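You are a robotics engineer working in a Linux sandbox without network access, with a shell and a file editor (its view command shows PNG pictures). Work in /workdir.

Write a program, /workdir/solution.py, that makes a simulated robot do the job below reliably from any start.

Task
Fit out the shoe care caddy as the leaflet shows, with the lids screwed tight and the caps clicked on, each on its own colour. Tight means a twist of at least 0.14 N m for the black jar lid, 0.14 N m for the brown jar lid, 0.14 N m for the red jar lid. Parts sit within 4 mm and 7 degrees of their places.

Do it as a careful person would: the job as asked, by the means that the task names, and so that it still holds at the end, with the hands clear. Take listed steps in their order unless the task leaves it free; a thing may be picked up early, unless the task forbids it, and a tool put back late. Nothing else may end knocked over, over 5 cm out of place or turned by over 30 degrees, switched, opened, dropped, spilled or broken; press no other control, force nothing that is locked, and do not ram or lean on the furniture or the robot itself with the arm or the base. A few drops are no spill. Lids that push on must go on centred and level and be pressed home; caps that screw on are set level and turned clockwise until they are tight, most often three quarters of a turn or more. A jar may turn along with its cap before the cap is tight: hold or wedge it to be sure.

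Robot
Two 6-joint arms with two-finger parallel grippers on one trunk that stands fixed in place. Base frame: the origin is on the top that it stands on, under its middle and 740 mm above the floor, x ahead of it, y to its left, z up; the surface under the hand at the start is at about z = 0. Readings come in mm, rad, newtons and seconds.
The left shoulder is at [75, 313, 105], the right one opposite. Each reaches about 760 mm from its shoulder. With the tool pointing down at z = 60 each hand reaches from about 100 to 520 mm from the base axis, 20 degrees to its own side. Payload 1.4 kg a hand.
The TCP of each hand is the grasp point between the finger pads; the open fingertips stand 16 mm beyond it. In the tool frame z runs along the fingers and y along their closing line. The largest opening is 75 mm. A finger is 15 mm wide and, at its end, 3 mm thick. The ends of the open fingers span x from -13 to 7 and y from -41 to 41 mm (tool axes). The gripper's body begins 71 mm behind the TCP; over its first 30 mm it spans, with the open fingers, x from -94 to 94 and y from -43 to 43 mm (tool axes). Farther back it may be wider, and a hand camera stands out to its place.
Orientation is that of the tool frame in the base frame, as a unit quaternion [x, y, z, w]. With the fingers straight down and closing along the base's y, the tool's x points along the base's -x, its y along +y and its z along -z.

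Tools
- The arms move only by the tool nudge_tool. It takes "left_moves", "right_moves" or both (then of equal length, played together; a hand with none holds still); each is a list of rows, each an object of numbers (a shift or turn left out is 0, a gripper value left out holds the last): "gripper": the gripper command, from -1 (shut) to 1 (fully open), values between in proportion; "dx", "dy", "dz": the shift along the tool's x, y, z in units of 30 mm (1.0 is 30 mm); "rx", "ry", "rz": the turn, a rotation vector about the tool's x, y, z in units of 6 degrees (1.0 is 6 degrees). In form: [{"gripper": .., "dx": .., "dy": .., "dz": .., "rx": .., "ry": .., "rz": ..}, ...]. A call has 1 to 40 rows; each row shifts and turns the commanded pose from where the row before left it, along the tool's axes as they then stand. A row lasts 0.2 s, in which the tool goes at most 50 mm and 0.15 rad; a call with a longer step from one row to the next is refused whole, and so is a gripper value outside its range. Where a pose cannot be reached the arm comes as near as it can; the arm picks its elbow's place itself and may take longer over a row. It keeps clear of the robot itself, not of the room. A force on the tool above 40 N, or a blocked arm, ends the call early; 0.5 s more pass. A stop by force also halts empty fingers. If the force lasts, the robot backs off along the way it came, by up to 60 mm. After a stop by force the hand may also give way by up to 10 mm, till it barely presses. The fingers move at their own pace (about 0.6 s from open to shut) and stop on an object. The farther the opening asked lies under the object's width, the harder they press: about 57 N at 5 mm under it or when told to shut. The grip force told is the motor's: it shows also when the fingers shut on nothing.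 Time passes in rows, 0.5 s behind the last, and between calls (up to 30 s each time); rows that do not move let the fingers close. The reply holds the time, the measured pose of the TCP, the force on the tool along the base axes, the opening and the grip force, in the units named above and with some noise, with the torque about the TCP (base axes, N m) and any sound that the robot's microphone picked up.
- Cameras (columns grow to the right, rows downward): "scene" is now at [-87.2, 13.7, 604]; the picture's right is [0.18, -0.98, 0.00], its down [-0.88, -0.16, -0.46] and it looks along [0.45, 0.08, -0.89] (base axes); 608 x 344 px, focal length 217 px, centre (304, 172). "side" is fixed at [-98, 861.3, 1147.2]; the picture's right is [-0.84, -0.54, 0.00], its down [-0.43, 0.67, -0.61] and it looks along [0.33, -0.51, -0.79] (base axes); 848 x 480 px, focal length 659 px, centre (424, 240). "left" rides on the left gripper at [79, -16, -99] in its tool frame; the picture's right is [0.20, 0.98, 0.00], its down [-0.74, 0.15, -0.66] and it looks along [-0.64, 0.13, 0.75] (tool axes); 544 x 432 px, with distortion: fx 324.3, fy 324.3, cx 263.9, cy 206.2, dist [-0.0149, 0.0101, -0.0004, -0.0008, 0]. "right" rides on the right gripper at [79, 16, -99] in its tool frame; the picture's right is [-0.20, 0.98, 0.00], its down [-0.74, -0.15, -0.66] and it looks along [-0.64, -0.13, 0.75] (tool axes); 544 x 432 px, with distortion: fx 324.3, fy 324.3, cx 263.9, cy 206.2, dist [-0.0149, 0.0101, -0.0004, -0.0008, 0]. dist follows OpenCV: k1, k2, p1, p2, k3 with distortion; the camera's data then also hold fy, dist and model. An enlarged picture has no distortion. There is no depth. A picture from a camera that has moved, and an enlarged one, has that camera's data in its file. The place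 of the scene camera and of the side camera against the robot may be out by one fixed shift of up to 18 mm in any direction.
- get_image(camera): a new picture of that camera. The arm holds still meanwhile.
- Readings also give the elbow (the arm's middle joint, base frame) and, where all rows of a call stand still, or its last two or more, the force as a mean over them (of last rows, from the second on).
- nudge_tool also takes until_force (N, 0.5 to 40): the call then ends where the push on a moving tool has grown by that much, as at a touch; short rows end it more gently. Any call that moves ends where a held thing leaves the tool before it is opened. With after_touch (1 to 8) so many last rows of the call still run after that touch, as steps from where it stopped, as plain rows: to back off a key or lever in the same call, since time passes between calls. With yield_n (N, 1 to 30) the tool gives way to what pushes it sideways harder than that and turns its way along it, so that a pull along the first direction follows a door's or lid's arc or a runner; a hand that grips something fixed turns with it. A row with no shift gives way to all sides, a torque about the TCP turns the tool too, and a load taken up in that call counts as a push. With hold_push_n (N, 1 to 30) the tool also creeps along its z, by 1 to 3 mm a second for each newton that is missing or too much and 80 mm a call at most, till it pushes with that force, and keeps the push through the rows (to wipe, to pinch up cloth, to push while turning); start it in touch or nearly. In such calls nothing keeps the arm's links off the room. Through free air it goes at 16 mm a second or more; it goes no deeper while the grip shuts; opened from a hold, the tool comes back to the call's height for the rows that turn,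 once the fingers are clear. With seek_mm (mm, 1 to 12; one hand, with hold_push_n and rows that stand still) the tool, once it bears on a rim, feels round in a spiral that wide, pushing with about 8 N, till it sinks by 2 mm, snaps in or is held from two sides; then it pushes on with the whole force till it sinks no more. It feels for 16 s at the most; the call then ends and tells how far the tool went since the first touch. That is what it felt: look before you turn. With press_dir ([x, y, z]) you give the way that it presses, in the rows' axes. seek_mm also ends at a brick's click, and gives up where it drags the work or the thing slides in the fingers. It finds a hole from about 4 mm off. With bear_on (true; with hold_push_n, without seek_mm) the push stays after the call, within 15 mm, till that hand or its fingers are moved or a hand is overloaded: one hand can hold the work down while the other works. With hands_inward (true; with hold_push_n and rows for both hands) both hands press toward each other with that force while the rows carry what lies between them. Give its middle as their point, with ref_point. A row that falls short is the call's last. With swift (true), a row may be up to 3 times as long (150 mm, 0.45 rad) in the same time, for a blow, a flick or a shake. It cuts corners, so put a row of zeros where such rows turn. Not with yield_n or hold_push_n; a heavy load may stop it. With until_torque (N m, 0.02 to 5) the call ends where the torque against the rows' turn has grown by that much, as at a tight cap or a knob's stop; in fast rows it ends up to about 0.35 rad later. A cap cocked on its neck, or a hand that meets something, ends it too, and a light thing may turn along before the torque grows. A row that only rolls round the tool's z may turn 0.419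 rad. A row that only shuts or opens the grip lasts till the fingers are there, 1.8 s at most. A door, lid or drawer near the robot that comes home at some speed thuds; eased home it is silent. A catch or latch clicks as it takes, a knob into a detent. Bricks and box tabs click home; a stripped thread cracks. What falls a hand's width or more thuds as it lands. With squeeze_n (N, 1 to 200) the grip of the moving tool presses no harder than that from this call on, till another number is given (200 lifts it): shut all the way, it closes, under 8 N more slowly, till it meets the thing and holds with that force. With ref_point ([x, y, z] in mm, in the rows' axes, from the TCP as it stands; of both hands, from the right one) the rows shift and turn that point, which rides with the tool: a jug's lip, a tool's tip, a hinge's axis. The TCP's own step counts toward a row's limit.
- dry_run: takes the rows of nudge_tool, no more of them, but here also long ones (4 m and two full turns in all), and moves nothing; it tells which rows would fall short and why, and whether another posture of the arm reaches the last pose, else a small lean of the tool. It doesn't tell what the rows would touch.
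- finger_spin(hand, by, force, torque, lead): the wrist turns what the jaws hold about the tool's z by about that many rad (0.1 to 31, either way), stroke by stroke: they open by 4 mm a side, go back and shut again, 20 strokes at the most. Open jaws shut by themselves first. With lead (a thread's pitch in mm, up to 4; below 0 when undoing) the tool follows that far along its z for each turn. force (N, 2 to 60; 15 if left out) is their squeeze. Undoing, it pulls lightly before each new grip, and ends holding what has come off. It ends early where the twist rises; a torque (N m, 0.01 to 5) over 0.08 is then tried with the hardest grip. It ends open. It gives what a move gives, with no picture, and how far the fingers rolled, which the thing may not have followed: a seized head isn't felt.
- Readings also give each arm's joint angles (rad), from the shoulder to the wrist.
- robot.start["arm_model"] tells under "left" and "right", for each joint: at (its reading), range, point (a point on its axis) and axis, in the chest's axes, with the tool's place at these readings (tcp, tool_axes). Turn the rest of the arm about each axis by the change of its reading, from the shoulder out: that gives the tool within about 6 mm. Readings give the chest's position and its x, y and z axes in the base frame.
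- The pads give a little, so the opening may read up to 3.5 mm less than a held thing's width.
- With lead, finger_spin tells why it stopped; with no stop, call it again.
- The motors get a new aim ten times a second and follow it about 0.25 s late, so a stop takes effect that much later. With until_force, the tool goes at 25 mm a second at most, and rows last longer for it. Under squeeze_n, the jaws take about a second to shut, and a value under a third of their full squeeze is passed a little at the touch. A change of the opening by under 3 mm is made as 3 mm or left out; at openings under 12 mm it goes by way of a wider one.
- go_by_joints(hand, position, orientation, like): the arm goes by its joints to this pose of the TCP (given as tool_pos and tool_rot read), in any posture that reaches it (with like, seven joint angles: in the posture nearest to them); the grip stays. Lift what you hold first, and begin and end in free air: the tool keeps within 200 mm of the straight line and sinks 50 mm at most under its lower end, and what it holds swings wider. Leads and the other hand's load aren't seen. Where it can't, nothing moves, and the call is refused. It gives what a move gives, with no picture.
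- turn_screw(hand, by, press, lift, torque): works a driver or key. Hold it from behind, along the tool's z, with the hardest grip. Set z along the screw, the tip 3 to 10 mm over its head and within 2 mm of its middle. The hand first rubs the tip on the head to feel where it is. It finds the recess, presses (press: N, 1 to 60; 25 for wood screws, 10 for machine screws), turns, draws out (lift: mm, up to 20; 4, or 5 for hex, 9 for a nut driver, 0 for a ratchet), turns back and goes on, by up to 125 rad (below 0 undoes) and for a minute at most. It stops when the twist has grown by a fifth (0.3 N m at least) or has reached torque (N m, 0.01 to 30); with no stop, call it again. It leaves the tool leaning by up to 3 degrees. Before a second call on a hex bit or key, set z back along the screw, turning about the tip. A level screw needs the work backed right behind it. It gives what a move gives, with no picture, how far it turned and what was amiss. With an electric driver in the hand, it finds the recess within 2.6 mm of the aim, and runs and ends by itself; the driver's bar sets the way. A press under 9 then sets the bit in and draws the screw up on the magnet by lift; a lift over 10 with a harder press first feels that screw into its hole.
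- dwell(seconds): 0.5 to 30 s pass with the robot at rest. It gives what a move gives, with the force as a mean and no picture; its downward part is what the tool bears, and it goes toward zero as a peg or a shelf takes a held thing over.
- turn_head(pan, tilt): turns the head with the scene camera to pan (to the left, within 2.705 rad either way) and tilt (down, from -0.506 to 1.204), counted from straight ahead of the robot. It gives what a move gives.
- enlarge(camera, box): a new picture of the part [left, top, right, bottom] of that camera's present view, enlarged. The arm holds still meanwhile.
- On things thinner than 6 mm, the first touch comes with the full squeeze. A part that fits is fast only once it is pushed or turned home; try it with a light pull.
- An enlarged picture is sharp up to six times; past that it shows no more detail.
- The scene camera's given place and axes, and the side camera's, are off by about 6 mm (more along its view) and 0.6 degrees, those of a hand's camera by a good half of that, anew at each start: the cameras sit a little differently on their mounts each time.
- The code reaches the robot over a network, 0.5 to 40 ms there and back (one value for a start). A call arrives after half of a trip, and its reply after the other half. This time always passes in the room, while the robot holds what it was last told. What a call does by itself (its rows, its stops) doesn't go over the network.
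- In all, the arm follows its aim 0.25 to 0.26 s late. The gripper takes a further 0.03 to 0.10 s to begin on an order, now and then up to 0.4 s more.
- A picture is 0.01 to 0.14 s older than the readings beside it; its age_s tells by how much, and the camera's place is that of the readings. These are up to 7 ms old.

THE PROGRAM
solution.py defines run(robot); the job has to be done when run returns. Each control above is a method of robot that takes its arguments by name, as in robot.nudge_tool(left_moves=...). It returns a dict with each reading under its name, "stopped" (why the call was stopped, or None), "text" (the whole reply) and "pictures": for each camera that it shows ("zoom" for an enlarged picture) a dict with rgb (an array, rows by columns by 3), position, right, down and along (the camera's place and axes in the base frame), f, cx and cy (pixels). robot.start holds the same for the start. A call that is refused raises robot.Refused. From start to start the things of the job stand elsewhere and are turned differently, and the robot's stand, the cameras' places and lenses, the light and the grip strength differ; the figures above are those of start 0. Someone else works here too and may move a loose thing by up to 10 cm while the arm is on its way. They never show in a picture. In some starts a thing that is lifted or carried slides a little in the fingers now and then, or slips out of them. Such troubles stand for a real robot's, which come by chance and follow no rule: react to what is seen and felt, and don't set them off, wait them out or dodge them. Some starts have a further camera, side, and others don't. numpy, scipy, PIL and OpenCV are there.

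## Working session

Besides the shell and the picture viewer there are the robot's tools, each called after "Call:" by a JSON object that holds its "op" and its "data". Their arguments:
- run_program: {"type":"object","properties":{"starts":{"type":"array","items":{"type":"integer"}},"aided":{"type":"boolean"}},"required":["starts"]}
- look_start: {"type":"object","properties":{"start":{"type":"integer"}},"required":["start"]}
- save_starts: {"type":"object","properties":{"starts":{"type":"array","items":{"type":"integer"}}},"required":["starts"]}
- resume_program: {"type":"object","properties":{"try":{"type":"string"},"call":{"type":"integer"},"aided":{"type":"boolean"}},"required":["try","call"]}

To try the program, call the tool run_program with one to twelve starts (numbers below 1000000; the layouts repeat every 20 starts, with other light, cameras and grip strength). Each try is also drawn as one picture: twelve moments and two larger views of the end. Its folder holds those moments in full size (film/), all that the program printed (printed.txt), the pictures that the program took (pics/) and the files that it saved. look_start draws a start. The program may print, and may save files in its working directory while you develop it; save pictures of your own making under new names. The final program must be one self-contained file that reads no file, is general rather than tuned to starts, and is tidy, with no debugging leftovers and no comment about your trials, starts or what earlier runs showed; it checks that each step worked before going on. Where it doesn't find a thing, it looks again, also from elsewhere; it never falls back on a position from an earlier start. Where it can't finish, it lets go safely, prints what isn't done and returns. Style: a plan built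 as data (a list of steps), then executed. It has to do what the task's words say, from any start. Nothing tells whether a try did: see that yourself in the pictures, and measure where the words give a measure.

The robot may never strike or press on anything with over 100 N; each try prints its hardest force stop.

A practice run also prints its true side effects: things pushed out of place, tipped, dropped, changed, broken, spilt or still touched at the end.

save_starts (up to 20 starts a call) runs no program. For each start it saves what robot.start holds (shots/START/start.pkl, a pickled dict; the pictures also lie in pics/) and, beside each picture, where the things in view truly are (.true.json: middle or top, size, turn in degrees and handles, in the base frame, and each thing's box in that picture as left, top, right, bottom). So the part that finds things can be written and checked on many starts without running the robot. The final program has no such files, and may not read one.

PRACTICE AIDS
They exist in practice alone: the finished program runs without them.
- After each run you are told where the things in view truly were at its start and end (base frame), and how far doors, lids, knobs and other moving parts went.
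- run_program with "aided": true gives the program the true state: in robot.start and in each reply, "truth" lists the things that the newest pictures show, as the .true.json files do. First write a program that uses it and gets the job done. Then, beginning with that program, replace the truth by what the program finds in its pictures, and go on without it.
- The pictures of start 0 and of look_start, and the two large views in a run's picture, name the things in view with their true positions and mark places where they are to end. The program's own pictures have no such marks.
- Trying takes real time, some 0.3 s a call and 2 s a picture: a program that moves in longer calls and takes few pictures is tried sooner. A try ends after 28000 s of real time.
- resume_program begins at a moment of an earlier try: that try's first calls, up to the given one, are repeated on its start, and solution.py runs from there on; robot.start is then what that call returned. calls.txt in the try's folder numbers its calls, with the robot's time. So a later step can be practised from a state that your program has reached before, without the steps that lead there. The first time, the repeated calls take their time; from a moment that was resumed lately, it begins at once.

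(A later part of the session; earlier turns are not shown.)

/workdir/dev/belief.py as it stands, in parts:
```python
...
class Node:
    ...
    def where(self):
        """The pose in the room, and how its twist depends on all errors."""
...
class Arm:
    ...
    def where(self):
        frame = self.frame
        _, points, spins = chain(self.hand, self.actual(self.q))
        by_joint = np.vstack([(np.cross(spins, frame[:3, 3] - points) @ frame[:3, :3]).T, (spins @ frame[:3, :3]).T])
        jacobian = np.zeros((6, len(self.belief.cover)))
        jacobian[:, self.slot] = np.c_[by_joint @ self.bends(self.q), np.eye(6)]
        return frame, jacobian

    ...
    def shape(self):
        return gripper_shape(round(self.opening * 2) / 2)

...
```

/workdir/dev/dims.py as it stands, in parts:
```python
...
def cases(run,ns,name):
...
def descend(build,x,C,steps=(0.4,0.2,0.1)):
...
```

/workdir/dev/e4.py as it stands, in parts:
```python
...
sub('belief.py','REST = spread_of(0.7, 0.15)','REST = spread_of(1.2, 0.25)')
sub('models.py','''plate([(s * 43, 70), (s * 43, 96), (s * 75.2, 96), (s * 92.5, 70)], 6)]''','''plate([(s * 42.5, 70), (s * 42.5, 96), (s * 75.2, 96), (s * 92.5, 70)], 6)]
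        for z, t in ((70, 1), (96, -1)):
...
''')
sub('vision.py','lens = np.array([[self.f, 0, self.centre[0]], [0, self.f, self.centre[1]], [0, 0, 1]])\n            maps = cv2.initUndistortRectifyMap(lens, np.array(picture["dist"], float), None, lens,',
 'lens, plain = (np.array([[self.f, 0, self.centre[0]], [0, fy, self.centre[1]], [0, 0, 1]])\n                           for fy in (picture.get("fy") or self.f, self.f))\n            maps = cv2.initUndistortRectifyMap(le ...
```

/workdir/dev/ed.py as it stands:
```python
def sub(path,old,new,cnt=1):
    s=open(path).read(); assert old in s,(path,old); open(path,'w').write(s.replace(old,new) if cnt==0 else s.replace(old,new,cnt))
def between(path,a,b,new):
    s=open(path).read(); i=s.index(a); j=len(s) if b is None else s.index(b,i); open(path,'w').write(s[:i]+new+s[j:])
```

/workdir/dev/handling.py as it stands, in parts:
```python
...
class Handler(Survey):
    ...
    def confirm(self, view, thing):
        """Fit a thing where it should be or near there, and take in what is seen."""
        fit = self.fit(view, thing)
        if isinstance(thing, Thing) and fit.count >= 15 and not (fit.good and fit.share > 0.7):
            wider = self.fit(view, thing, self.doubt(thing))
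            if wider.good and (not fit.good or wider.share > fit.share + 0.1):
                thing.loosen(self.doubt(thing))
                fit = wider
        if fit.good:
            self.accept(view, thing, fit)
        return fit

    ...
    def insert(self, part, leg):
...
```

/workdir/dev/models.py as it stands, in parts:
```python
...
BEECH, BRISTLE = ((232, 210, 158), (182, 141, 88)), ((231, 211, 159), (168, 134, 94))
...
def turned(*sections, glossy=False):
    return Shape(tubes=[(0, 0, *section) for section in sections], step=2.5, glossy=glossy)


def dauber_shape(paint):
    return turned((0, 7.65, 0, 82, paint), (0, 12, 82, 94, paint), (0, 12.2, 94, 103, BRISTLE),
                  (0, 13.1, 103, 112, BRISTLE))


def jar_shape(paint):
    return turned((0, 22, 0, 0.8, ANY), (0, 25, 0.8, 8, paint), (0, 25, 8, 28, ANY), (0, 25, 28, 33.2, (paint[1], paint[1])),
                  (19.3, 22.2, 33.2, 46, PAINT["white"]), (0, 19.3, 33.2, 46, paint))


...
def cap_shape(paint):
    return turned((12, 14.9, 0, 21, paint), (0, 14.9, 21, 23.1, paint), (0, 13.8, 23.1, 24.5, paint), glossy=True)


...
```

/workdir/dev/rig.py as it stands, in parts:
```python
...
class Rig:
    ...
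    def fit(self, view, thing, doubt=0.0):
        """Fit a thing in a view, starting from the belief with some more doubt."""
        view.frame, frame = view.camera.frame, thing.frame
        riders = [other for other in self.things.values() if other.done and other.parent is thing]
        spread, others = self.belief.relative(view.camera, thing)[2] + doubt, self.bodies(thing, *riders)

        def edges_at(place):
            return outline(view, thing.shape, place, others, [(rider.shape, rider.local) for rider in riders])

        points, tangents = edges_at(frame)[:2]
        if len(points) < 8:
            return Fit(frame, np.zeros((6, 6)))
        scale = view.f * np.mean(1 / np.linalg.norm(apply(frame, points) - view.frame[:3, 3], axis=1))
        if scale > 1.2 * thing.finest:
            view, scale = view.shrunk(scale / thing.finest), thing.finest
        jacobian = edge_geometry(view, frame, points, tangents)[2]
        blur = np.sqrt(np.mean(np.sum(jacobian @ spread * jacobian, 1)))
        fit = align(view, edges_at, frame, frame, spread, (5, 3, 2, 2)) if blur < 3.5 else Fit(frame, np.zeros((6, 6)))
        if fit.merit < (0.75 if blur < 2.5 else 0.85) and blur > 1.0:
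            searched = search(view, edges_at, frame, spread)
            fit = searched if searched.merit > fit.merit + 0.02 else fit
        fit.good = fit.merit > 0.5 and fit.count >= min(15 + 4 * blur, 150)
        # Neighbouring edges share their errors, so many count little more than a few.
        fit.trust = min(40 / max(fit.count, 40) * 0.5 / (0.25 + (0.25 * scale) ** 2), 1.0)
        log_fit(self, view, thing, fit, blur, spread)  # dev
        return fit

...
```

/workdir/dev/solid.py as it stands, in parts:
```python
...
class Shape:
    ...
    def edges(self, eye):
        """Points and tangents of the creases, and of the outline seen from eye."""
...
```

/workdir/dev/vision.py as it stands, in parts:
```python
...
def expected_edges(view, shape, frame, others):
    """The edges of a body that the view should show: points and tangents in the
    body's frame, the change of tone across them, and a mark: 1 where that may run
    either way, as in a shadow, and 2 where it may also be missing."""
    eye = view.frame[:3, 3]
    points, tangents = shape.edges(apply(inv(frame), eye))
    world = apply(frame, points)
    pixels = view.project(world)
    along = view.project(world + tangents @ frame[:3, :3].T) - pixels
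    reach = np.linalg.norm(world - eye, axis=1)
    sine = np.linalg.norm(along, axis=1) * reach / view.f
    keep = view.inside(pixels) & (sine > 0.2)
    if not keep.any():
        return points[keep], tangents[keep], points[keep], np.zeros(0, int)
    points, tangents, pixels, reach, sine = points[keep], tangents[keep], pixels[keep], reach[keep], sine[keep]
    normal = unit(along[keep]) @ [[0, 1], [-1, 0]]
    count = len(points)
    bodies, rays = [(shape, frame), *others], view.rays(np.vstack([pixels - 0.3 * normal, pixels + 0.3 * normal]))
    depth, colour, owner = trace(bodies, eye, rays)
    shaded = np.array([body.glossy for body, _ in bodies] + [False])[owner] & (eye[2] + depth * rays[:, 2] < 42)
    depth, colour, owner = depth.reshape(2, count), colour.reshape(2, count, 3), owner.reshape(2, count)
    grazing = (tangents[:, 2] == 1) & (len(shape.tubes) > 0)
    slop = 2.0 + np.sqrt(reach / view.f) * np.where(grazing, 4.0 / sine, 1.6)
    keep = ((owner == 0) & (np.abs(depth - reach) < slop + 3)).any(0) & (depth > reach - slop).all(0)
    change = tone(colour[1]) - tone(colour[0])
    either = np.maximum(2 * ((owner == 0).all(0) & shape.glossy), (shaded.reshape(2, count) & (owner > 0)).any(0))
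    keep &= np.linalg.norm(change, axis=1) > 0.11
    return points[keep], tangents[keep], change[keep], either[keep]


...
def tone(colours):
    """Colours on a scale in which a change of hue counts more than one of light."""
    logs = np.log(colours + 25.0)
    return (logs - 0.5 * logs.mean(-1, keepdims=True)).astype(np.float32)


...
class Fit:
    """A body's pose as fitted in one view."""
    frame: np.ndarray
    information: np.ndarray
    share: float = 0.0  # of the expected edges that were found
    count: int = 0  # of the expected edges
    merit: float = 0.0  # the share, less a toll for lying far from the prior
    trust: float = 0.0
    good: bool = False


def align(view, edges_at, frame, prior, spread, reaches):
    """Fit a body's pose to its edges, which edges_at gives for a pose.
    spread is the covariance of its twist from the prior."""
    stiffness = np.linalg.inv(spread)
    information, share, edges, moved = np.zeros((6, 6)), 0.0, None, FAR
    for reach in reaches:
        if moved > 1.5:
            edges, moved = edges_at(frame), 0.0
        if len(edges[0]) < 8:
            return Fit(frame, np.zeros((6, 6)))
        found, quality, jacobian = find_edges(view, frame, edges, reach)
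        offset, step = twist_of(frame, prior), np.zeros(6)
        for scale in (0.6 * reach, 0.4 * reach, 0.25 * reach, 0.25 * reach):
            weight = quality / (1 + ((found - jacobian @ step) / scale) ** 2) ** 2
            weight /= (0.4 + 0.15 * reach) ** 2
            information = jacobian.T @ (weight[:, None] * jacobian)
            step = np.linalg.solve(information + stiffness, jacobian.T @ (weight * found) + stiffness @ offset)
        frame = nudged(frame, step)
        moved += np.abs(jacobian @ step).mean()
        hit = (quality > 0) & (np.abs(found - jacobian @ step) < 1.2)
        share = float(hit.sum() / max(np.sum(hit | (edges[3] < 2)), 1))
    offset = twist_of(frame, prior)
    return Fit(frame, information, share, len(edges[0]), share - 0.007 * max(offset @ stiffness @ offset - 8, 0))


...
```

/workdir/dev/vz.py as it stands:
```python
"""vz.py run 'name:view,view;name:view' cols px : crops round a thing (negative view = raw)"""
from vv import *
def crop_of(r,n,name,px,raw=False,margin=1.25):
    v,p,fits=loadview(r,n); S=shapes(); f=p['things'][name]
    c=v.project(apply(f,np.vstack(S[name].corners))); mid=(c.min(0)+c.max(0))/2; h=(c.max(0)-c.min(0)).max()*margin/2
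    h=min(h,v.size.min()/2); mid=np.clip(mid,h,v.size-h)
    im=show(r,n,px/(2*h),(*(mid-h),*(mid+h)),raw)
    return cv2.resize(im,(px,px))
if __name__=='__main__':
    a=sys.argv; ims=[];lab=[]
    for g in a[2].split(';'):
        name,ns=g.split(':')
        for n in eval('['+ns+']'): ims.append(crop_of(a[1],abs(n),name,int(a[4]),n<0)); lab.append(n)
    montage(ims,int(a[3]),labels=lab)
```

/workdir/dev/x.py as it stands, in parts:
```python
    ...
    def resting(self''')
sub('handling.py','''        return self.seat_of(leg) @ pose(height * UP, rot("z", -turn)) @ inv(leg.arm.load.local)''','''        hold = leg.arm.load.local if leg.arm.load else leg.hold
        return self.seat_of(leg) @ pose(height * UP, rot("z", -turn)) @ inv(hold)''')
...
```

Call:
{"op": "resume_program", "data": {"try": "033_start12", "call": 657, "aided": true}}

```text
start 12: the program ran to its end; ended at 1452 s after 119 calls; force stops 0; side effects: none; picture: runs/034_start12/film.png
truly, at the start (base frame, mm): shoe care caddy middle [330.0, 9.0, 25.0], turned -96.0 degrees; slotted divider middle [337.0, 333.0, 29.0], turned -90.0 degrees; slotted divider middle [282.0, 333.0, 29.0], turned -90.0 degrees; handle panel middle [392.0, 333.0, 66.0], turned -90.0 degrees; black dauber middle [215.0, 368.0, 64.0], turned -90.0 degrees; brown dauber middle [215.0, 298.0, 64.0], turned -90.0 degrees; red dauber middle [215.0, 438.0, 64.0], turned -90.0 degrees; shoe horn middle [215.0, 233.0, 64.0], turned -90.0 degrees; black polish jar middle [293.0, -210.0, 31.0], turned -90.0 degrees; brown polish jar middle [293.0, -293.0, 31.0], turned -90.0 degrees; red polish jar middle [280.0, -363.0, 31.0], turned 16.0 degrees; white cleaner bottle middle [378.0, -323.0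, 55.0], turned -90.0 degrees; blue gloss bottle middle [374.0, -394.0, 55.0], turned 24.0 degrees; black jar lid middle [170.0, -284.0, 15.0], turned -80.0 degrees; brown jar lid middle [193.0, -382.0, 16.0], turned -156.0 degrees; red jar lid middle [210.0, -210.0, 16.0], turned -90.0 degrees
truly, at the end (base frame, mm): shoe care caddy middle [335.0, 10.0, 25.0], turned -96.0 degrees; slotted divider middle [341.0, 57.0, 29.0], turned 174.0 degrees; slotted divider middle [331.0, -38.0, 29.0], turned 174.0 degrees; handle panel middle [336.0, 9.0, 66.0], turned 84.0 degrees; black dauber middle [396.0, 121.0, 64.0], turned 140.0 degrees; brown dauber middle [386.0, 26.0, 64.0], turned -130.0 degrees; red dauber middle [376.0, -68.0, 64.0], turned 149.0 degrees; shoe horn middle [382.0, -15.0, 64.0], turned -96.0 degrees; black polish jar middle [301.0, 109.0, 31.0], turned -180.0 degrees; brown polish jar middle [291.0, 14.0, 31.0], turned 166.0 degrees; red polish jar middle [280.0, -81.0, 31.0], turned -12.0 degrees; white cleaner bottle middle [392.0, 80.0, 55.0], turned -71.0 degrees; blue gloss bottle middle [373.0, -109.0, 55.0], turned 94.0 degrees; black jar lid middle [301.0, 109.0, 50.0], turned -63.0 degrees; brown jar lid middle [291.0, 14.0, 50.0], turned 39.0 degrees; red jar lid middle [280.0, -81.0, 50.0], turned 122.0 degrees
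```

```bash
cd /workdir/dev; W=150 ./lg 034 | grep -v ^view | sed -E 's/ M=\[[^]]*\]//; s/ ff=[0-9.]+//; s/ d \[.*chi/ chi/; s/ tool=\[[^]]*\]//' | grep -v -E 'fit v[0-9]+ (mat|caddy)' | grep -v -E '^#.* w=[0-9.]+ $' | head -120
```

```text
leg blue cap right to blue bottle cost 4.2 hold [-4.62 0. 23.83] [0.34 0. -0.94]
 fit v119 blue cap: share 0.96 n 107 blur 0.8 chi 1.9
 fit v120 blue cap: share 0.78 n 107 blur 0.8 chi 0.7
 fit v121 blue cap: share 0.85 n 99 blur 2.2 chi 1.2
 fit v122 blue cap: share 0.54 n 90 blur 1.3 chi 1.6
 fit v122 blue cap: share 0.68 n 90 blur 6.8 chi 1.5
 fit v122 blue bottle: share 0.91 n 103 blur 1.4 chi 4.2
 fit v123 blue cap: share 0.73 n 88 blur 0.7 chi 0.5
 fit v123 blue bottle: share 0.71 n 113 blur 0.8 chi 0.8
 fit v124 blue cap: share 0.83 n 61 blur 0.9 chi 2.1
 fit v124 blue bottle: share 0.93 n 100 blur 0.5 chi 1.2
rel [-0.9 0.47 30.38 -0.24 0.1 0.16] sd [0.56 0.33 0.49]
lower 11.0 [-0.64 -0.61 10.55 0.15 0. -0.01]
lower 4.0 [-0.36 -0.26 4.52 0.26 -0.02 0.01]
lower -3.0 [-0.17 0.34 0.12 0.56 -0.22 0.07]
lower 0 [-0.05 0.69 0.6 0.56 -0.22 0.07]
#676 t=1255.5 r n=2 F=[-1. -1.3 15.] w=28.6 heard: snap
 fit v125 blue cap: share 0.66 n 91 blur 1.3 chi 1.3
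 fit v125 blue cap: share 0.76 n 83 blur 5.7 chi 3.4
seated blue cap [-2.98 2.02 -7.66 1.26 -3.13 -0.]
=== checkpoint 680 done blue cap
leg black dauber left to caddy cost 2.6 hold [-4.62 0. 102.83] [0.34 0. -0.94]
 fit v126 rack: share 0.79 n 343 blur 2.0 chi 5.2
 fit v126 black dauber: share 0.71 n 119 blur 4.7 chi 0.6
 fit v127 rack: share 0.79 n 328 blur 1.4 chi 3.0
 fit v127 black dauber: share 0.57 n 126 blur 0.9 chi 1.1
 fit v127 black dauber: share 0.58 n 125 blur 5.5 chi 0.7
 fit v128 black dauber: share 0.70 n 146 blur 2.2 chi 1.3
 fit v128 black dauber: share 0.74 n 146 blur 6.8 chi 1.5
 fit v129 black dauber: share 0.60 n 131 blur 1.4 chi 0.5
 fit v129 black dauber: share 0.65 n 133 blur 6.7 chi 0.4
 fit v130 black dauber: share 0.55 n 137 blur 0.6 chi 0.2
 fit v130 black dauber: share 0.60 n 133 blur 6.4 chi 0.5
 fit v131 black dauber: share 0.63 n 78 blur 1.1 chi 3.8
 fit v131 black dauber: share 0.65 n 78 blur 9.5 chi 1.2
rel [0.77 0.14 41.37 -0.1 0.12 0.05] sd [0.35 0.3 0.43]
lower 22.6 [-0.81 0.34 21.76 -0.11 -0.02 0.01]
lower 14.1 [-0.86 0.42 12.94 -0.11 -0.02 -0.01]
lower 5.5 [-0.82 -0.19 4.94 -0.09 -0.04 0.07]
lower -3.0 [-0.09 -0.52 -1.02 -0.1 0.05 0.14]
lower 0 [-0.32 -0.47 -0.34 -0.21 0.07 0.08]
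 fit v132 black dauber: share 0.46 n 109 blur 1.9 chi 0.9
 fit v132 black dauber: share 0.54 n 110 blur 10.1 chi 1.6
seated black dauber [-0.65 -1.01 -3.44 -1.32 -1.46 -0.]
=== checkpoint 703 done black dauber
leg brown dauber left to caddy cost 2.8 hold [-4.62 0. 102.83] [0.34 0. -0.94]
 fit v133 rack: share 0.84 n 554 blur 2.0 chi 3.1
 fit v133 brown dauber: share 0.63 n 126 blur 4.9 chi 0.4
 fit v133 brown dauber: share 0.64 n 123 blur 6.7 chi 0.4
 fit v134 rack: share 0.86 n 426 blur 1.4 chi 2.0
 fit v134 brown dauber: share 0.51 n 127 blur 0.9 chi 0.4
 fit v134 brown dauber: share 0.53 n 129 blur 5.5 chi 0.4
 fit v135 brown dauber: share 0.64 n 146 blur 2.2 chi 1.0
 fit v135 brown dauber: share 0.65 n 141 blur 6.6 chi 0.8
 fit v136 brown dauber: share 0.57 n 112 blur 1.3 chi 0.9
 fit v136 brown dauber: share 0.74 n 106 blur 6.8 chi 1.3
 fit v137 brown dauber: share 0.54 n 123 blur 0.5 chi 0.9
 fit v137 brown dauber: share 0.71 n 116 blur 5.1 chi 1.5
 fit v138 brown dauber: share 0.39 n 83 blur 0.9 chi 0.6
 fit v138 brown dauber: share 0.43 n 82 blur 4.5 chi 0.2
rel [7.22 -9.79 38.32 -5.07 -4.37 -0.01] sd [1.77 2.03 0.98]
lower 22.6 [-0.38 1.01 23.74 -0.09 -0.05 0.]
lower 14.1 [-0.17 0.6 15.38 -0.15 0.04 0.13]
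lower 5.5 [-0.43 0.55 6.6 -0.16 0.05 0.12]
lower -3.0 [-0.27 0.34 -1.36 -0.17 0.06 0.12]
lower 0 [-0.64 0.67 0.69 -0.1 -0.05 0.21]
 fit v139 brown dauber: share 0.56 n 93 blur 2.0 chi 1.1
 fit v139 brown dauber: share 0.60 n 92 blur 11.0 chi 1.2
seated brown dauber [-0.21 0.1 0.09 -0.27 -0.31 0.]
=== checkpoint 726 done brown dauber
leg red dauber left to caddy cost 3.7 hold [-5.73 0. 101.93] [0.5 0. -0.87]
 fit v140 rack: share 0.86 n 111 blur 2.4 chi 3.1
 fit v140 red dauber: share 0.75 n 132 blur 4.4 chi 0.9
 fit v141 rack: share 0.84 n 108 blur 1.5 chi 1.8
 fit v141 red dauber: share 0.64 n 133 blur 0.9 chi 1.1
 fit v141 red dauber: share 0.63 n 133 blur 5.3 chi 0.6
 fit v142 red dauber: share 0.68 n 145 blur 2.2 chi 1.4
 fit v142 red dauber: share 0.68 n 138 blur 6.1 chi 0.5
 fit v143 red dauber: share 0.67 n 138 blur 1.2 chi 1.0
 fit v143 red dauber: share 0.67 n 140 blur 6.0 chi 0.5
 fit v144 red dauber: share 0.67 n 127 blur 0.5 chi 1.1
 fit v144 red dauber: share 0.68 n 128 blur 5.7 chi 0.3
 fit v145 red dauber: share 0.68 n 91 blur 0.8 chi 1.6
 fit v145 red dauber: share 0.68 n 91 blur 5.6 chi 0.4
rel [-0. -1.81 40.05 -0.26 0.67 -0.15] sd [0.71 0.21 0.53]
lower 22.6 [-1.32 -0.42 28.59 0.18 0.73 -0.27]
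#743 t=1381.0 l n=2 {'hold_push_n': 8, 'seek_mm': 6, 'press_dir': [0.4744005759190553, 0.006908589989251014, 0.8802819803631272]} tool=[365.74 -60.46 
lower -6.7 [-2.04 1.76 -1.92 0.87 0.65 0.07]
lower -3.0 [-2.1 1.55 -1.21 0.59 0.62 -0.08]
lower 0 [-2.39 1.31 -0.26 0.61 0.51 -0.1]
 fit v146 red dauber: share 0.69 n 74 blur 1.8 chi 1.5
 fit v146 red dauber: share 0.72 n 75 blur 10.4 chi 1.0
seated red dauber [-0.31 -0.12 0.12 0.08 -0.57 -0.]
=== checkpoint 749 done red dauber
leg shoe horn right to caddy cost 4.8 hold [-6.67 0. 94.84] [0.64 0. -0.77]
 fit v147 rack: share 0.71 n 550 blur 2.1 chi 3.3
 fit v147 shoe horn: share 0.92 n 64 blur 4.6 chi 0.6
 fit v148 rack: share 0.63 n 521 blur 1.1 chi 3.7
 fit v148 rack: share 0.63 n 524 blur 10.3 chi 1.3
 fit v148 shoe horn: share 0.59 n 91 blur 1.0 chi 2.2
 fit v148 shoe horn: share 0.68 n 91 blur 5.6 chi 1.3
 fit v149 shoe horn: share 0.54 n 85 blur 1.9 chi 0.2
 fit v149 shoe horn: share 0.61 n 84 blur 4.6 chi 1.3
 fit v150 shoe horn: share 0.72 n 85 blur 0.9 chi 0.7
 fit v151 shoe horn: share 0.40 n 46 blur 0.5 chi 0.2
 fit v151 shoe horn: share 0.80 n 46 blur 3.9 chi 1.2
 fit v152 shoe horn: share 0.97 n 72 blur 3.6 chi 1.2
rel [1.72 -0.74 37.16 -0.45 -0.11 0.63] sd [0.4 0.63 0.55]
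lower 21.3 [0.2 -1.44 21.44 -0.25 0.23 -0.14]
lower 13.2 [-0.49 -1.97 14.4 -0.25 0.22 -0.14]
lower 5.1 [-0.14 -1.49 6.48 -0.26 0.24 -0.15]
lower -3.0 [-0.5 -1.48 -1.35 -0.27 0.24 -0.16]
lower 0 [0.06 -0.98 -0.49 -0.25 0.16 -0.34]
 fit v153 shoe horn: share 0.49 n 42 blur 2.1 chi 0.2
 fit v153 shoe horn: share 0.71 n 36 blur 11.0 chi 2.2
seated shoe horn [0. 0. 0. 0. 0. 0.]
=== checkpoint 773 done shoe horn
```

View /workdir/runs/034_start12/film.png

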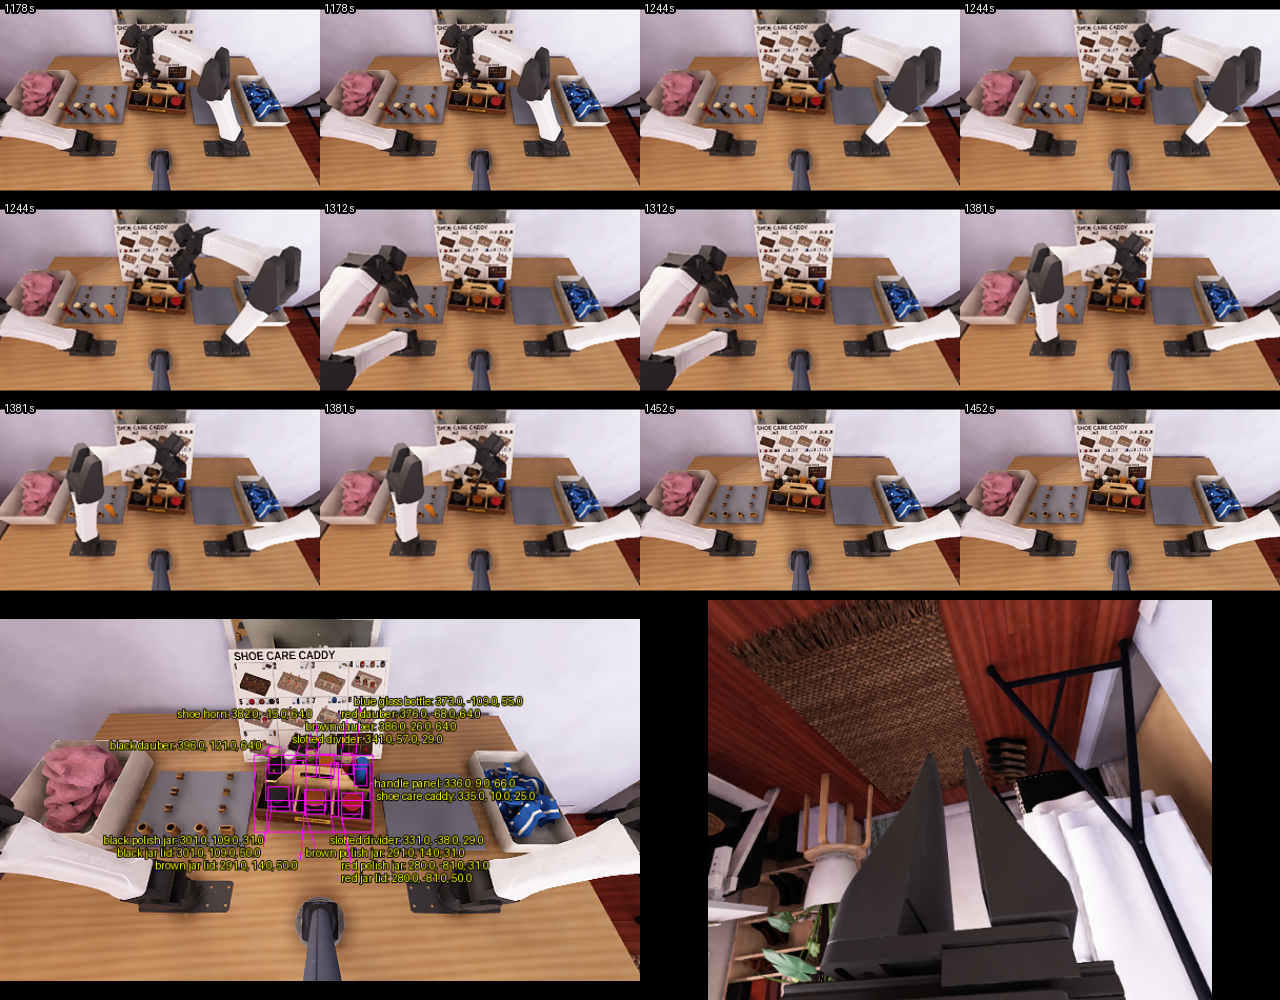

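```bash
cd /workdir/dev; export OMP_NUM_THREADS=1; W=330 ./lg 034 | grep -E '^#743'; W=150 ./lg 034 | grep -E 'g=0.0' | sed -E 's/.*w=/w=/'; cat > /workdir/solution.py <<'E'
import os
os.environ['OMP_NUM_THREADS']='1'
import sys
sys.path.insert(0,'/workdir/dev')
from job import *
E
```

```text
#743 t=1381.0 l n=2 {'hold_push_n': 8, 'seek_mm': 6, 'press_dir': [0.4744005759190553, 0.006908589989251014, 0.8802819803631272]} tool=[365.74 -60.46 109.26] F=[0.1 0.6 2.5] M=[0.02 0.04 0.01] w=24.1 ff=57.2 stopped in row 2 (left hand): it sank and bears again, or is held from two sides; the commanded pose is now the measured o
w=28.6 ff=56.7 
w=24.1 ff=57.3 
w=24.4 ff=57.0 
w=24.1 ff=57.1 
w=3.1 ff=56.6 
```

```bash
cd /workdir/dev; export OMP_NUM_THREADS=1; python vz.py 034 "brown dauber:134,-134,136,137,138;black dauber:132;shoe horn:148,-148,151;blue cap:122,125,-125" 4 400
```

```text
(no output)
```

View /workdir/pics/m.png

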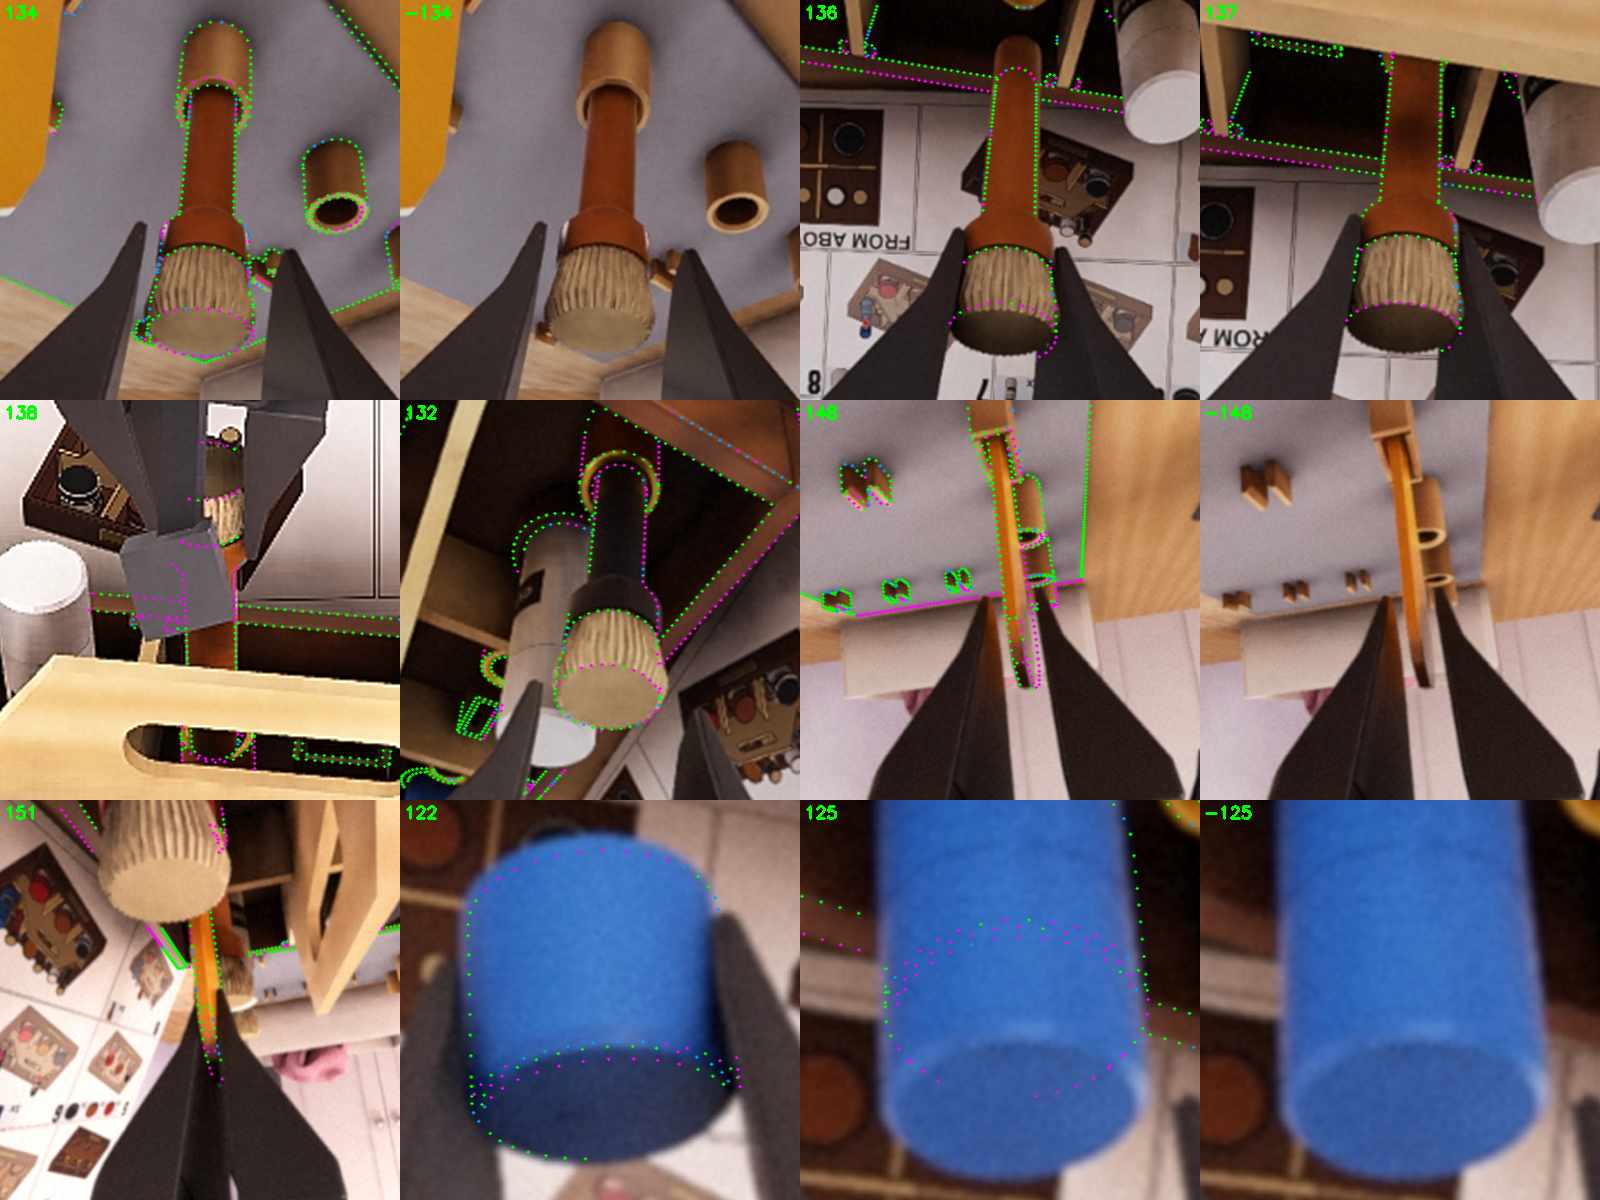

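```bash
cd /workdir/dev; export OMP_NUM_THREADS=1; python - <<'E'
from ed import *
sub('vision.py','''    change = tone(colour[1]) - tone(colour[0])
    either = np.maximum(2 * ((owner == 0).all(0) & shape.glossy), (shaded.reshape(2, count) & (owner > 0)).any(0))
''','''    unknown = np.isnan(colour[..., 0]) & (owner > 0)
    colour[unknown] = 128.0
    change = tone(colour[1]) - tone(colour[0])
    optional = (owner == 0).all(0) & shape.glossy | unknown.any(0)
    either = np.maximum(2 * optional, (shaded.reshape(2, count) & (owner > 0)).any(0))
''')
sub('vision.py','''    count: int = 0  # of the expected edges
''','''    count: int = 0  # of the expected edges
    hits: int = 0  # of those found
''')
sub('vision.py','''        share = float(hit.sum() / max(np.sum(hit | (edges[3] < 2)), 1))
''','''        share = float(hit.sum() / np.where(hit | (edges[3] < 2), 1, 0.4).sum())
''')
sub('vision.py','''    return Fit(frame, information, share, len(edges[0]), share - 0.007''','''    return Fit(frame, information, share, len(hit), hit.sum(), share - 0.007''')
sub('handling.py','wider.share > fit.share + 0.1)','wider.share > fit.share + 0.08 and wider.hits > 1.15 * fit.hits)')
sub('rig.py','fit = searched if searched.merit > fit.merit + 0.02 else fit','fit = searched if searched.merit > fit.merit + 0.02 and searched.hits > fit.hits else fit')
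E
cat > d2.py <<'E'
from dims import *
def dau(col):
    p=PAINT[col]
    return lambda r,z1,r2,z2,r3,z3,r4,z4,r5: turned((0,r,0,z1,p),(0,r2,z1,z2,p),(0,r3,z2,z3,BRISTLE),(0,r4,z3,z4,BRISTLE),(0,r5,z4,112,BRISTLE),glossy=True)
x=[7.65,82,12,94,12,101,13,110.5,12.3]
if sys.argv[1]=='b':
    descend(dau('red'),x,cases('034',[140,141,142,143,144],'red dauber'),(0.8,0.4,0.2))
else:
    descend(dau('brown'),x,cases('034',[133,134,135],'brown dauber'),(0.8,0.4,0.2))
    p=PAINT['blue']
    descend(lambda r,z1,rt,z2: turned((12,r,0,20,p),(0,r,20,z1,p),(0,rt,z1,z2,p),glossy=True),[15,23.2,13.8,24.6],cases('034',[119,120,121,122,123],'blue cap'))
E
python d2.py b > /tmp/a.txt & python d2.py w; wait; cat /tmp/a.txt
```

```text
[  7.65  82.    12.    94.    12.   101.    13.   110.5   12.3 ] (np.float64(0.5167965114444545), array([0.81, 0.6 , 0.76]))
[  7.65  82.6   12.    94.4   12.   100.8   12.2  110.5   12.3 ] (np.float64(0.5975823935249346), array([0.86, 0.63, 0.79]))
[15.  23.2 13.8 24.6] (np.float64(0.4280419033023307), array([0.84, 0.72, 0.77, 0.56, 0.63]))
[14.9 23.4 13.4 24.6] (np.float64(0.5168104926120854), array([0.9 , 0.86, 0.76, 0.63, 0.65]))
[  7.65  82.    12.    94.    12.   101.    13.   110.5   12.3 ] (np.float64(0.5304022057919858), array([0.83, 0.71, 0.74, 0.74, 0.77]))
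[  7.65  81.8   12.    94.    12.   102.6   12.2  110.9   12.3 ] (np.float64(0.5995110348728088), array([0.79, 0.75, 0.74, 0.82, 0.85]))
```

```bash
cd /workdir/dev; export OMP_NUM_THREADS=1; python - <<'E'
from ed import *
between('models.py','def dauber_shape','def jar_shape','''def dauber_shape(paint):
    return turned((0, 7.65, 0, 82.2, paint), (0, 12, 82.2, 94.2, paint), (0, 12.3, 94.2, 112, BRISTLE), glossy=True)


''')
sub('models.py','(0, 14.9, 21, 23.1, paint), (0, 13.8, 23.1, 24.5, paint)','(0, 14.9, 21, 23.3, paint), (0, 13.6, 23.3, 24.6, paint)')
E
grep ^view ../runs/034_start12/log.txt | sed -n '1p;$p'; grep ^view ../runs/030_start12/log.txt | sed -n '1p;$p'
cat > tr <<'E'
#!/bin/bash
# tr run : short digest of each try of a run
for d in /workdir/runs/$1*; do echo "== $(basename $d) $(grep -c '^===.* done' $d/log.txt) done; $(grep ^view $d/log.txt | tail -1 | sed -E 's/cam=\[[^]]*\]//')"
grep -E '^(TROUBLE|GAVE|missing|found|lost|===.*trouble)|stopped in|heard' $d/log.txt | grep -v -E 'heard: snap$' | sed -E 's/ +/ /g; s/\[ /[/g; s/ \]/]/g; s/ M=\[[^]]*\]//; s/ ff=[0-9.]+//; s/ nudge//; s/, .press_dir[^}]*//; s/; the commanded.*//' | awk '/^===/{printf " [ck %s]\n",$3; next} /^TROUBLE/{printf "%s",$0; next} {print}' | cut -c1-${W:-170} | head -${N:-14}; done
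E
chmod +x tr; ./tr 034
```

```text
view 119 #659 cam=[ 240.8  -256.85  132.96] f=324 cpu=5 wall=138
view 153 #773 cam=[ 339.53 -164.08  160.28] f=324 cpu=46 wall=650
view 75 #282 cam=[143.52 -56.94 124.6 ] f=324 cpu=4 wall=23
view 111 #561 cam=[ 184.78 -155.09  111.73] f=324 cpu=103 wall=1128
== 034_start12 5 done; view 153 #773  f=324 cpu=46 wall=650
#743 t=1381.0 l n=2 {'hold_push_n': 8, 'seek_mm': 6} tool=[365.74 -60.46 109.26] F=[0.1 0.6 2.5] w=24.1 stopped in row 2 (left hand): it sank and bears again, or is held 
```

Call:
{"op": "run_program", "data": {"starts": [0,1,2,3], "aided": true}}

```text
start 0: the program ran to its end; ended at 792 s after 377 calls; force stops 0; side effects: none; picture: runs/035_start0/film.png
truly, at the start (base frame, mm): shoe care caddy middle [399.0, 109.0, 25.0], turned 93.0 degrees; slotted divider middle [387.0, 433.0, 29.0], turned -90.0 degrees; slotted divider middle [332.0, 433.0, 29.0], turned -90.0 degrees; handle panel middle [442.0, 433.0, 66.0], turned -90.0 degrees; black dauber middle [265.0, 468.0, 64.0], turned -90.0 degrees; brown dauber middle [265.0, 398.0, 64.0], turned -90.0 degrees; red dauber middle [265.0, 538.0, 64.0], turned -90.0 degrees; shoe horn middle [265.0, 333.0, 64.0], turned -90.0 degrees; black polish jar middle [362.0, -98.0, 31.0], turned -90.0 degrees; brown polish jar middle [363.0, -181.0, 31.0], turned -90.0 degrees; red polish jar middle [381.0, -285.0, 31.0], turned -166.0 degrees; white cleaner bottle middle [464.0, -206.0, 55.0], turned 8.0 degrees; blue gloss bottle middle [448.0, -271.0, 55.0], turned -90.0 degrees; black jar lid middle [264.0, -188.0, 16.0], turned -77.0 degrees; brown jar lid middle [245.0, -287.0, 13.0], turned -87.0 degrees; red jar lid middle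 [279.0, -99.0, 16.0], turned -90.0 degrees
truly, at the end (base frame, mm): shoe care caddy middle [400.0, 109.0, 25.0], turned 93.0 degrees; slotted divider middle [402.0, 61.0, 29.0], turned -177.0 degrees; slotted divider middle [398.0, 156.0, 29.0], turned -177.0 degrees; handle panel middle [400.0, 108.0, 66.0], turned 93.0 degrees; black dauber middle [265.0, 468.0, 64.0], turned -90.0 degrees; brown dauber middle [265.0, 398.0, 64.0], turned -90.0 degrees; red dauber middle [265.0, 538.0, 64.0], turned -90.0 degrees; shoe horn middle [265.0, 333.0, 64.0], turned -90.0 degrees; black polish jar middle [450.0, 15.0, 31.0], turned -125.0 degrees; brown polish jar middle [445.0, 110.0, 31.0], turned 20.0 degrees; red polish jar middle [440.0, 206.0, 31.0], turned -45.0 degrees; white cleaner bottle middle [464.0, -206.0, 55.0], turned 8.0 degrees; blue gloss bottle middle [448.0, -271.0, 55.0], turned -90.0 degrees; black jar lid middle [450.0, 15.0, 50.0], turned 148.0 degrees; brown jar lid middle [245.0, -287.0, 13.0], turned -87.0 degrees; red jar lid middle [279.0, -99.0, 16.0], turned -90.0 degrees
brown lid: the brown lid can't be reached
brown lid: the brown lid can't be reached
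brown lid: the brown lid can't be reached
brown lid: the brown lid can't be reached
brown lid: the brown lid can't be reached
brown lid: the brown lid can't be reached
brown lid: the brown lid can't be reached
the brown lid could not be fitted
Not done: ['brown lid', 'red lid', 'white bottle', 'blue bottle', 'white cap', 'blue cap', 'black dauber', 'brown dauber', 'red dauber', 'shoe horn']

start 1: the program ran to its end; ended at 196 s after 167 calls; force stops 0; side effects: none; picture: runs/035_start1/film.png
truly, at the start (base frame, mm): shoe care caddy middle [251.0, 55.0, 25.0], turned 170.0 degrees; slotted divider middle [387.0, 333.0, 29.0], turned -90.0 degrees; slotted divider middle [332.0, 333.0, 29.0], turned -90.0 degrees; handle panel middle [442.0, 333.0, 66.0], turned -90.0 degrees; black dauber middle [265.0, 368.0, 64.0], turned -90.0 degrees; brown dauber middle [265.0, 298.0, 64.0], turned -90.0 degrees; red dauber middle [265.0, 438.0, 64.0], turned -90.0 degrees; shoe horn middle [265.0, 233.0, 64.0], turned -90.0 degrees; black polish jar middle [342.0, -215.0, 31.0], turned -93.0 degrees; brown polish jar middle [338.0, -298.0, 31.0], turned -93.0 degrees; red polish jar middle [333.0, -381.0, 31.0], turned -93.0 degrees; white cleaner bottle middle [397.0, -324.0, 55.0], turned -115.0 degrees; blue gloss bottle middle [430.0, -414.0, 55.0], turned 160.0 degrees; black jar lid middle [230.0, -298.0, 16.0], turned -135.0 degrees; brown jar lid middle [250.0, -376.0, 16.0], turned -93.0 degrees; red jar lid middle [259.0, -211.0, 16.0], turned -93.0 degrees
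truly, at the end (base frame, mm): shoe care caddy middle [251.0, 55.0, 25.0], turned 170.0 degrees; slotted divider middle [298.0, 48.0, 29.0], turned 80.0 degrees; slotted divider middle [205.0, 63.0, 29.0], turned 81.0 degrees; handle panel middle [442.0, 333.0, 66.0], turned -90.0 degrees; black dauber middle [265.0, 368.0, 64.0], turned -90.0 degrees; brown dauber middle [265.0, 298.0, 64.0], turned -90.0 degrees; red dauber middle [265.0, 438.0, 64.0], turned -90.0 degrees; shoe horn middle [265.0, 233.0, 64.0], turned -90.0 degrees; black polish jar middle [342.0, -215.0, 31.0], turned -93.0 degrees; brown polish jar middle [338.0, -298.0, 31.0], turned -93.0 degrees; red polish jar middle [333.0, -381.0, 31.0], turned -93.0 degrees; white cleaner bottle middle [397.0, -324.0, 55.0], turned -115.0 degrees; blue gloss bottle middle [430.0, -414.0, 55.0], turned 160.0 degrees; black jar lid middle [230.0, -298.0, 16.0], turned -135.0 degrees; brown jar lid middle [250.0, -376.0, 16.0], turned -93.0 degrees; red jar lid middle [259.0, -211.0, 16.0], turned -93.0 degrees
handle panel: the handle panel can't be reached
handle panel: the handle panel can't be reached
handle panel: the handle panel can't be reached
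handle panel: the handle panel can't be reached
handle panel: the handle panel can't be reached
handle panel: the handle panel can't be reached
handle panel: the handle panel can't be reached
the handle panel could not be fitted
Not done: ['handle panel', 'black jar', 'brown jar', 'red jar', 'black lid', 'brown lid', 'red lid', 'white bottle', 'blue bottle', 'white cap', 'blue cap', 'black dauber', 'brown dauber', 'red dauber', 'shoe horn']

start 2: the program ran to its end; ended at 1298 s after 721 calls; force stops 0; side effects: none; picture: runs/035_start2/film.png
truly, at the start (base frame, mm): shoe care caddy middle [279.0, 7.0, 25.0], turned 29.0 degrees; slotted divider middle [376.0, 336.0, 29.0], turned -92.0 degrees; slotted divider middle [321.0, 338.0, 29.0], turned -92.0 degrees; handle panel middle [431.0, 334.0, 66.0], turned -92.0 degrees; black dauber middle [255.0, 375.0, 64.0], turned -92.0 degrees; brown dauber middle [253.0, 305.0, 64.0], turned -92.0 degrees; red dauber middle [257.0, 445.0, 64.0], turned -92.0 degrees; shoe horn middle [251.0, 240.0, 64.0], turned -92.0 degrees; black polish jar middle [362.0, -198.0, 31.0], turned -136.0 degrees; brown polish jar middle [371.0, -291.0, 31.0], turned 150.0 degrees; red polish jar middle [349.0, -396.0, 31.0], turned 122.0 degrees; white cleaner bottle middle [432.0, -325.0, 55.0], turned -90.0 degrees; blue gloss bottle middle [455.0, -373.0, 55.0], turned 114.0 degrees; black jar lid middle [289.0, -309.0, 16.0], turned -23.0 degrees; brown jar lid middle [243.0, -410.0, 14.0], turned -89.0 degrees; red jar lid middle [264.0, -212.0, 16.0], turned -90.0 degrees
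truly, at the end (base frame, mm): shoe care caddy middle [279.0, 8.0, 25.0], turned 29.0 degrees; slotted divider middle [238.0, -16.0, 29.0], turned 119.0 degrees; slotted divider middle [320.0, 31.0, 29.0], turned 119.0 degrees; handle panel middle [279.0, 7.0, 66.0], turned -151.0 degrees; black dauber middle [153.0, -7.0, 64.0], turned 88.0 degrees; brown dauber middle [235.0, 40.0, 64.0], turned 178.0 degrees; red dauber middle [319.0, 86.0, 64.0], turned -132.0 degrees; shoe horn middle [273.0, 60.0, 64.0], turned 30.0 degrees; black polish jar middle [218.0, -77.0, 31.0], turned -105.0 degrees; brown polish jar middle [300.0, -32.0, 31.0], turned -76.0 degrees; red polish jar middle [384.0, 16.0, 31.0], turned 61.0 degrees; white cleaner bottle middle [190.0, 14.0, 55.0], turned 79.0 degrees; blue gloss bottle middle [355.0, 106.0, 55.0], turned 135.0 degrees; black jar lid middle [218.0, -77.0, 50.0], turned -18.0 degrees; brown jar lid middle [300.0, -32.0, 50.0], turned -152.0 degrees; red jar lid middle [384.0, 16.0, 50.0], turned 19.0 degrees
Not done: []

start 3: the program ran to its end; ended at 365 s after 222 calls; force stops 0; side effects: caddy divider1 is still touched; picture: runs/035_start3/film.png
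truly, at the start (base frame, mm): shoe care caddy middle [259.0, 124.0, 25.0], turned 173.0 degrees; slotted divider middle [379.0, 438.0, 29.0], turned -91.0 degrees; slotted divider middle [324.0, 439.0, 29.0], turned -91.0 degrees; handle panel middle [434.0, 438.0, 66.0], turned -91.0 degrees; black dauber middle [257.0, 474.0, 64.0], turned -91.0 degrees; brown dauber middle [256.0, 404.0, 64.0], turned -91.0 degrees; red dauber middle [258.0, 544.0, 64.0], turned -91.0 degrees; shoe horn middle [256.0, 339.0, 64.0], turned -91.0 degrees; black polish jar middle [346.0, -96.0, 31.0], turned -66.0 degrees; brown polish jar middle [337.0, -195.0, 31.0], turned -93.0 degrees; red polish jar middle [333.0, -277.0, 31.0], turned -93.0 degrees; white cleaner bottle middle [421.0, -229.0, 55.0], turned -93.0 degrees; blue gloss bottle middle [417.0, -289.0, 55.0], turned -93.0 degrees; black jar lid middle [255.0, -190.0, 16.0], turned -93.0 degrees; brown jar lid middle [250.0, -273.0, 16.0], turned -93.0 degrees; red jar lid middle [225.0, -103.0, 16.0], turned -74.0 degrees
truly, at the end (base frame, mm): shoe care caddy middle [318.0, 45.0, 25.0], turned 171.0 degrees; slotted divider middle [306.0, 117.0, 122.0], turned 82.0 degrees; slotted divider middle [324.0, 439.0, 29.0], turned -91.0 degrees; handle panel middle [434.0, 438.0, 66.0], turned -91.0 degrees; black dauber middle [257.0, 474.0, 64.0], turned -91.0 degrees; brown dauber middle [257.0, 404.0, 64.0], turned -91.0 degrees; red dauber middle [258.0, 544.0, 64.0], turned -91.0 degrees; shoe horn middle [256.0, 339.0, 64.0], turned -91.0 degrees; black polish jar middle [346.0, -96.0, 31.0], turned -66.0 degrees; brown polish jar middle [337.0, -195.0, 31.0], turned -93.0 degrees; red polish jar middle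 [333.0, -277.0, 31.0], turned -93.0 degrees; white cleaner bottle middle [421.0, -229.0, 55.0], turned -93.0 degrees; blue gloss bottle middle [417.0, -289.0, 55.0], turned -93.0 degrees; black jar lid middle [255.0, -190.0, 16.0], turned -93.0 degrees; brown jar lid middle [250.0, -273.0, 16.0], turned -93.0 degrees; red jar lid middle [225.0, -103.0, 16.0], turned -74.0 degrees
first divider: the caddy is not where it was
first divider: the caddy is not where it was
first divider: the caddy is not where it was
first divider: the caddy is not where it was
first divider: the caddy is not where it was
first divider: the caddy is not where it was
first divider: the caddy is not where it was
the first divider could not be fitted
Not done: ['first divider', 'second divider', 'handle panel', 'black jar', 'brown jar', 'red jar', 'black lid', 'brown lid', 'red lid', 'white bottle', 'blue bottle', 'white cap', 'blue cap', 'black dauber', 'brown dauber', 'red dauber', 'shoe horn']
```

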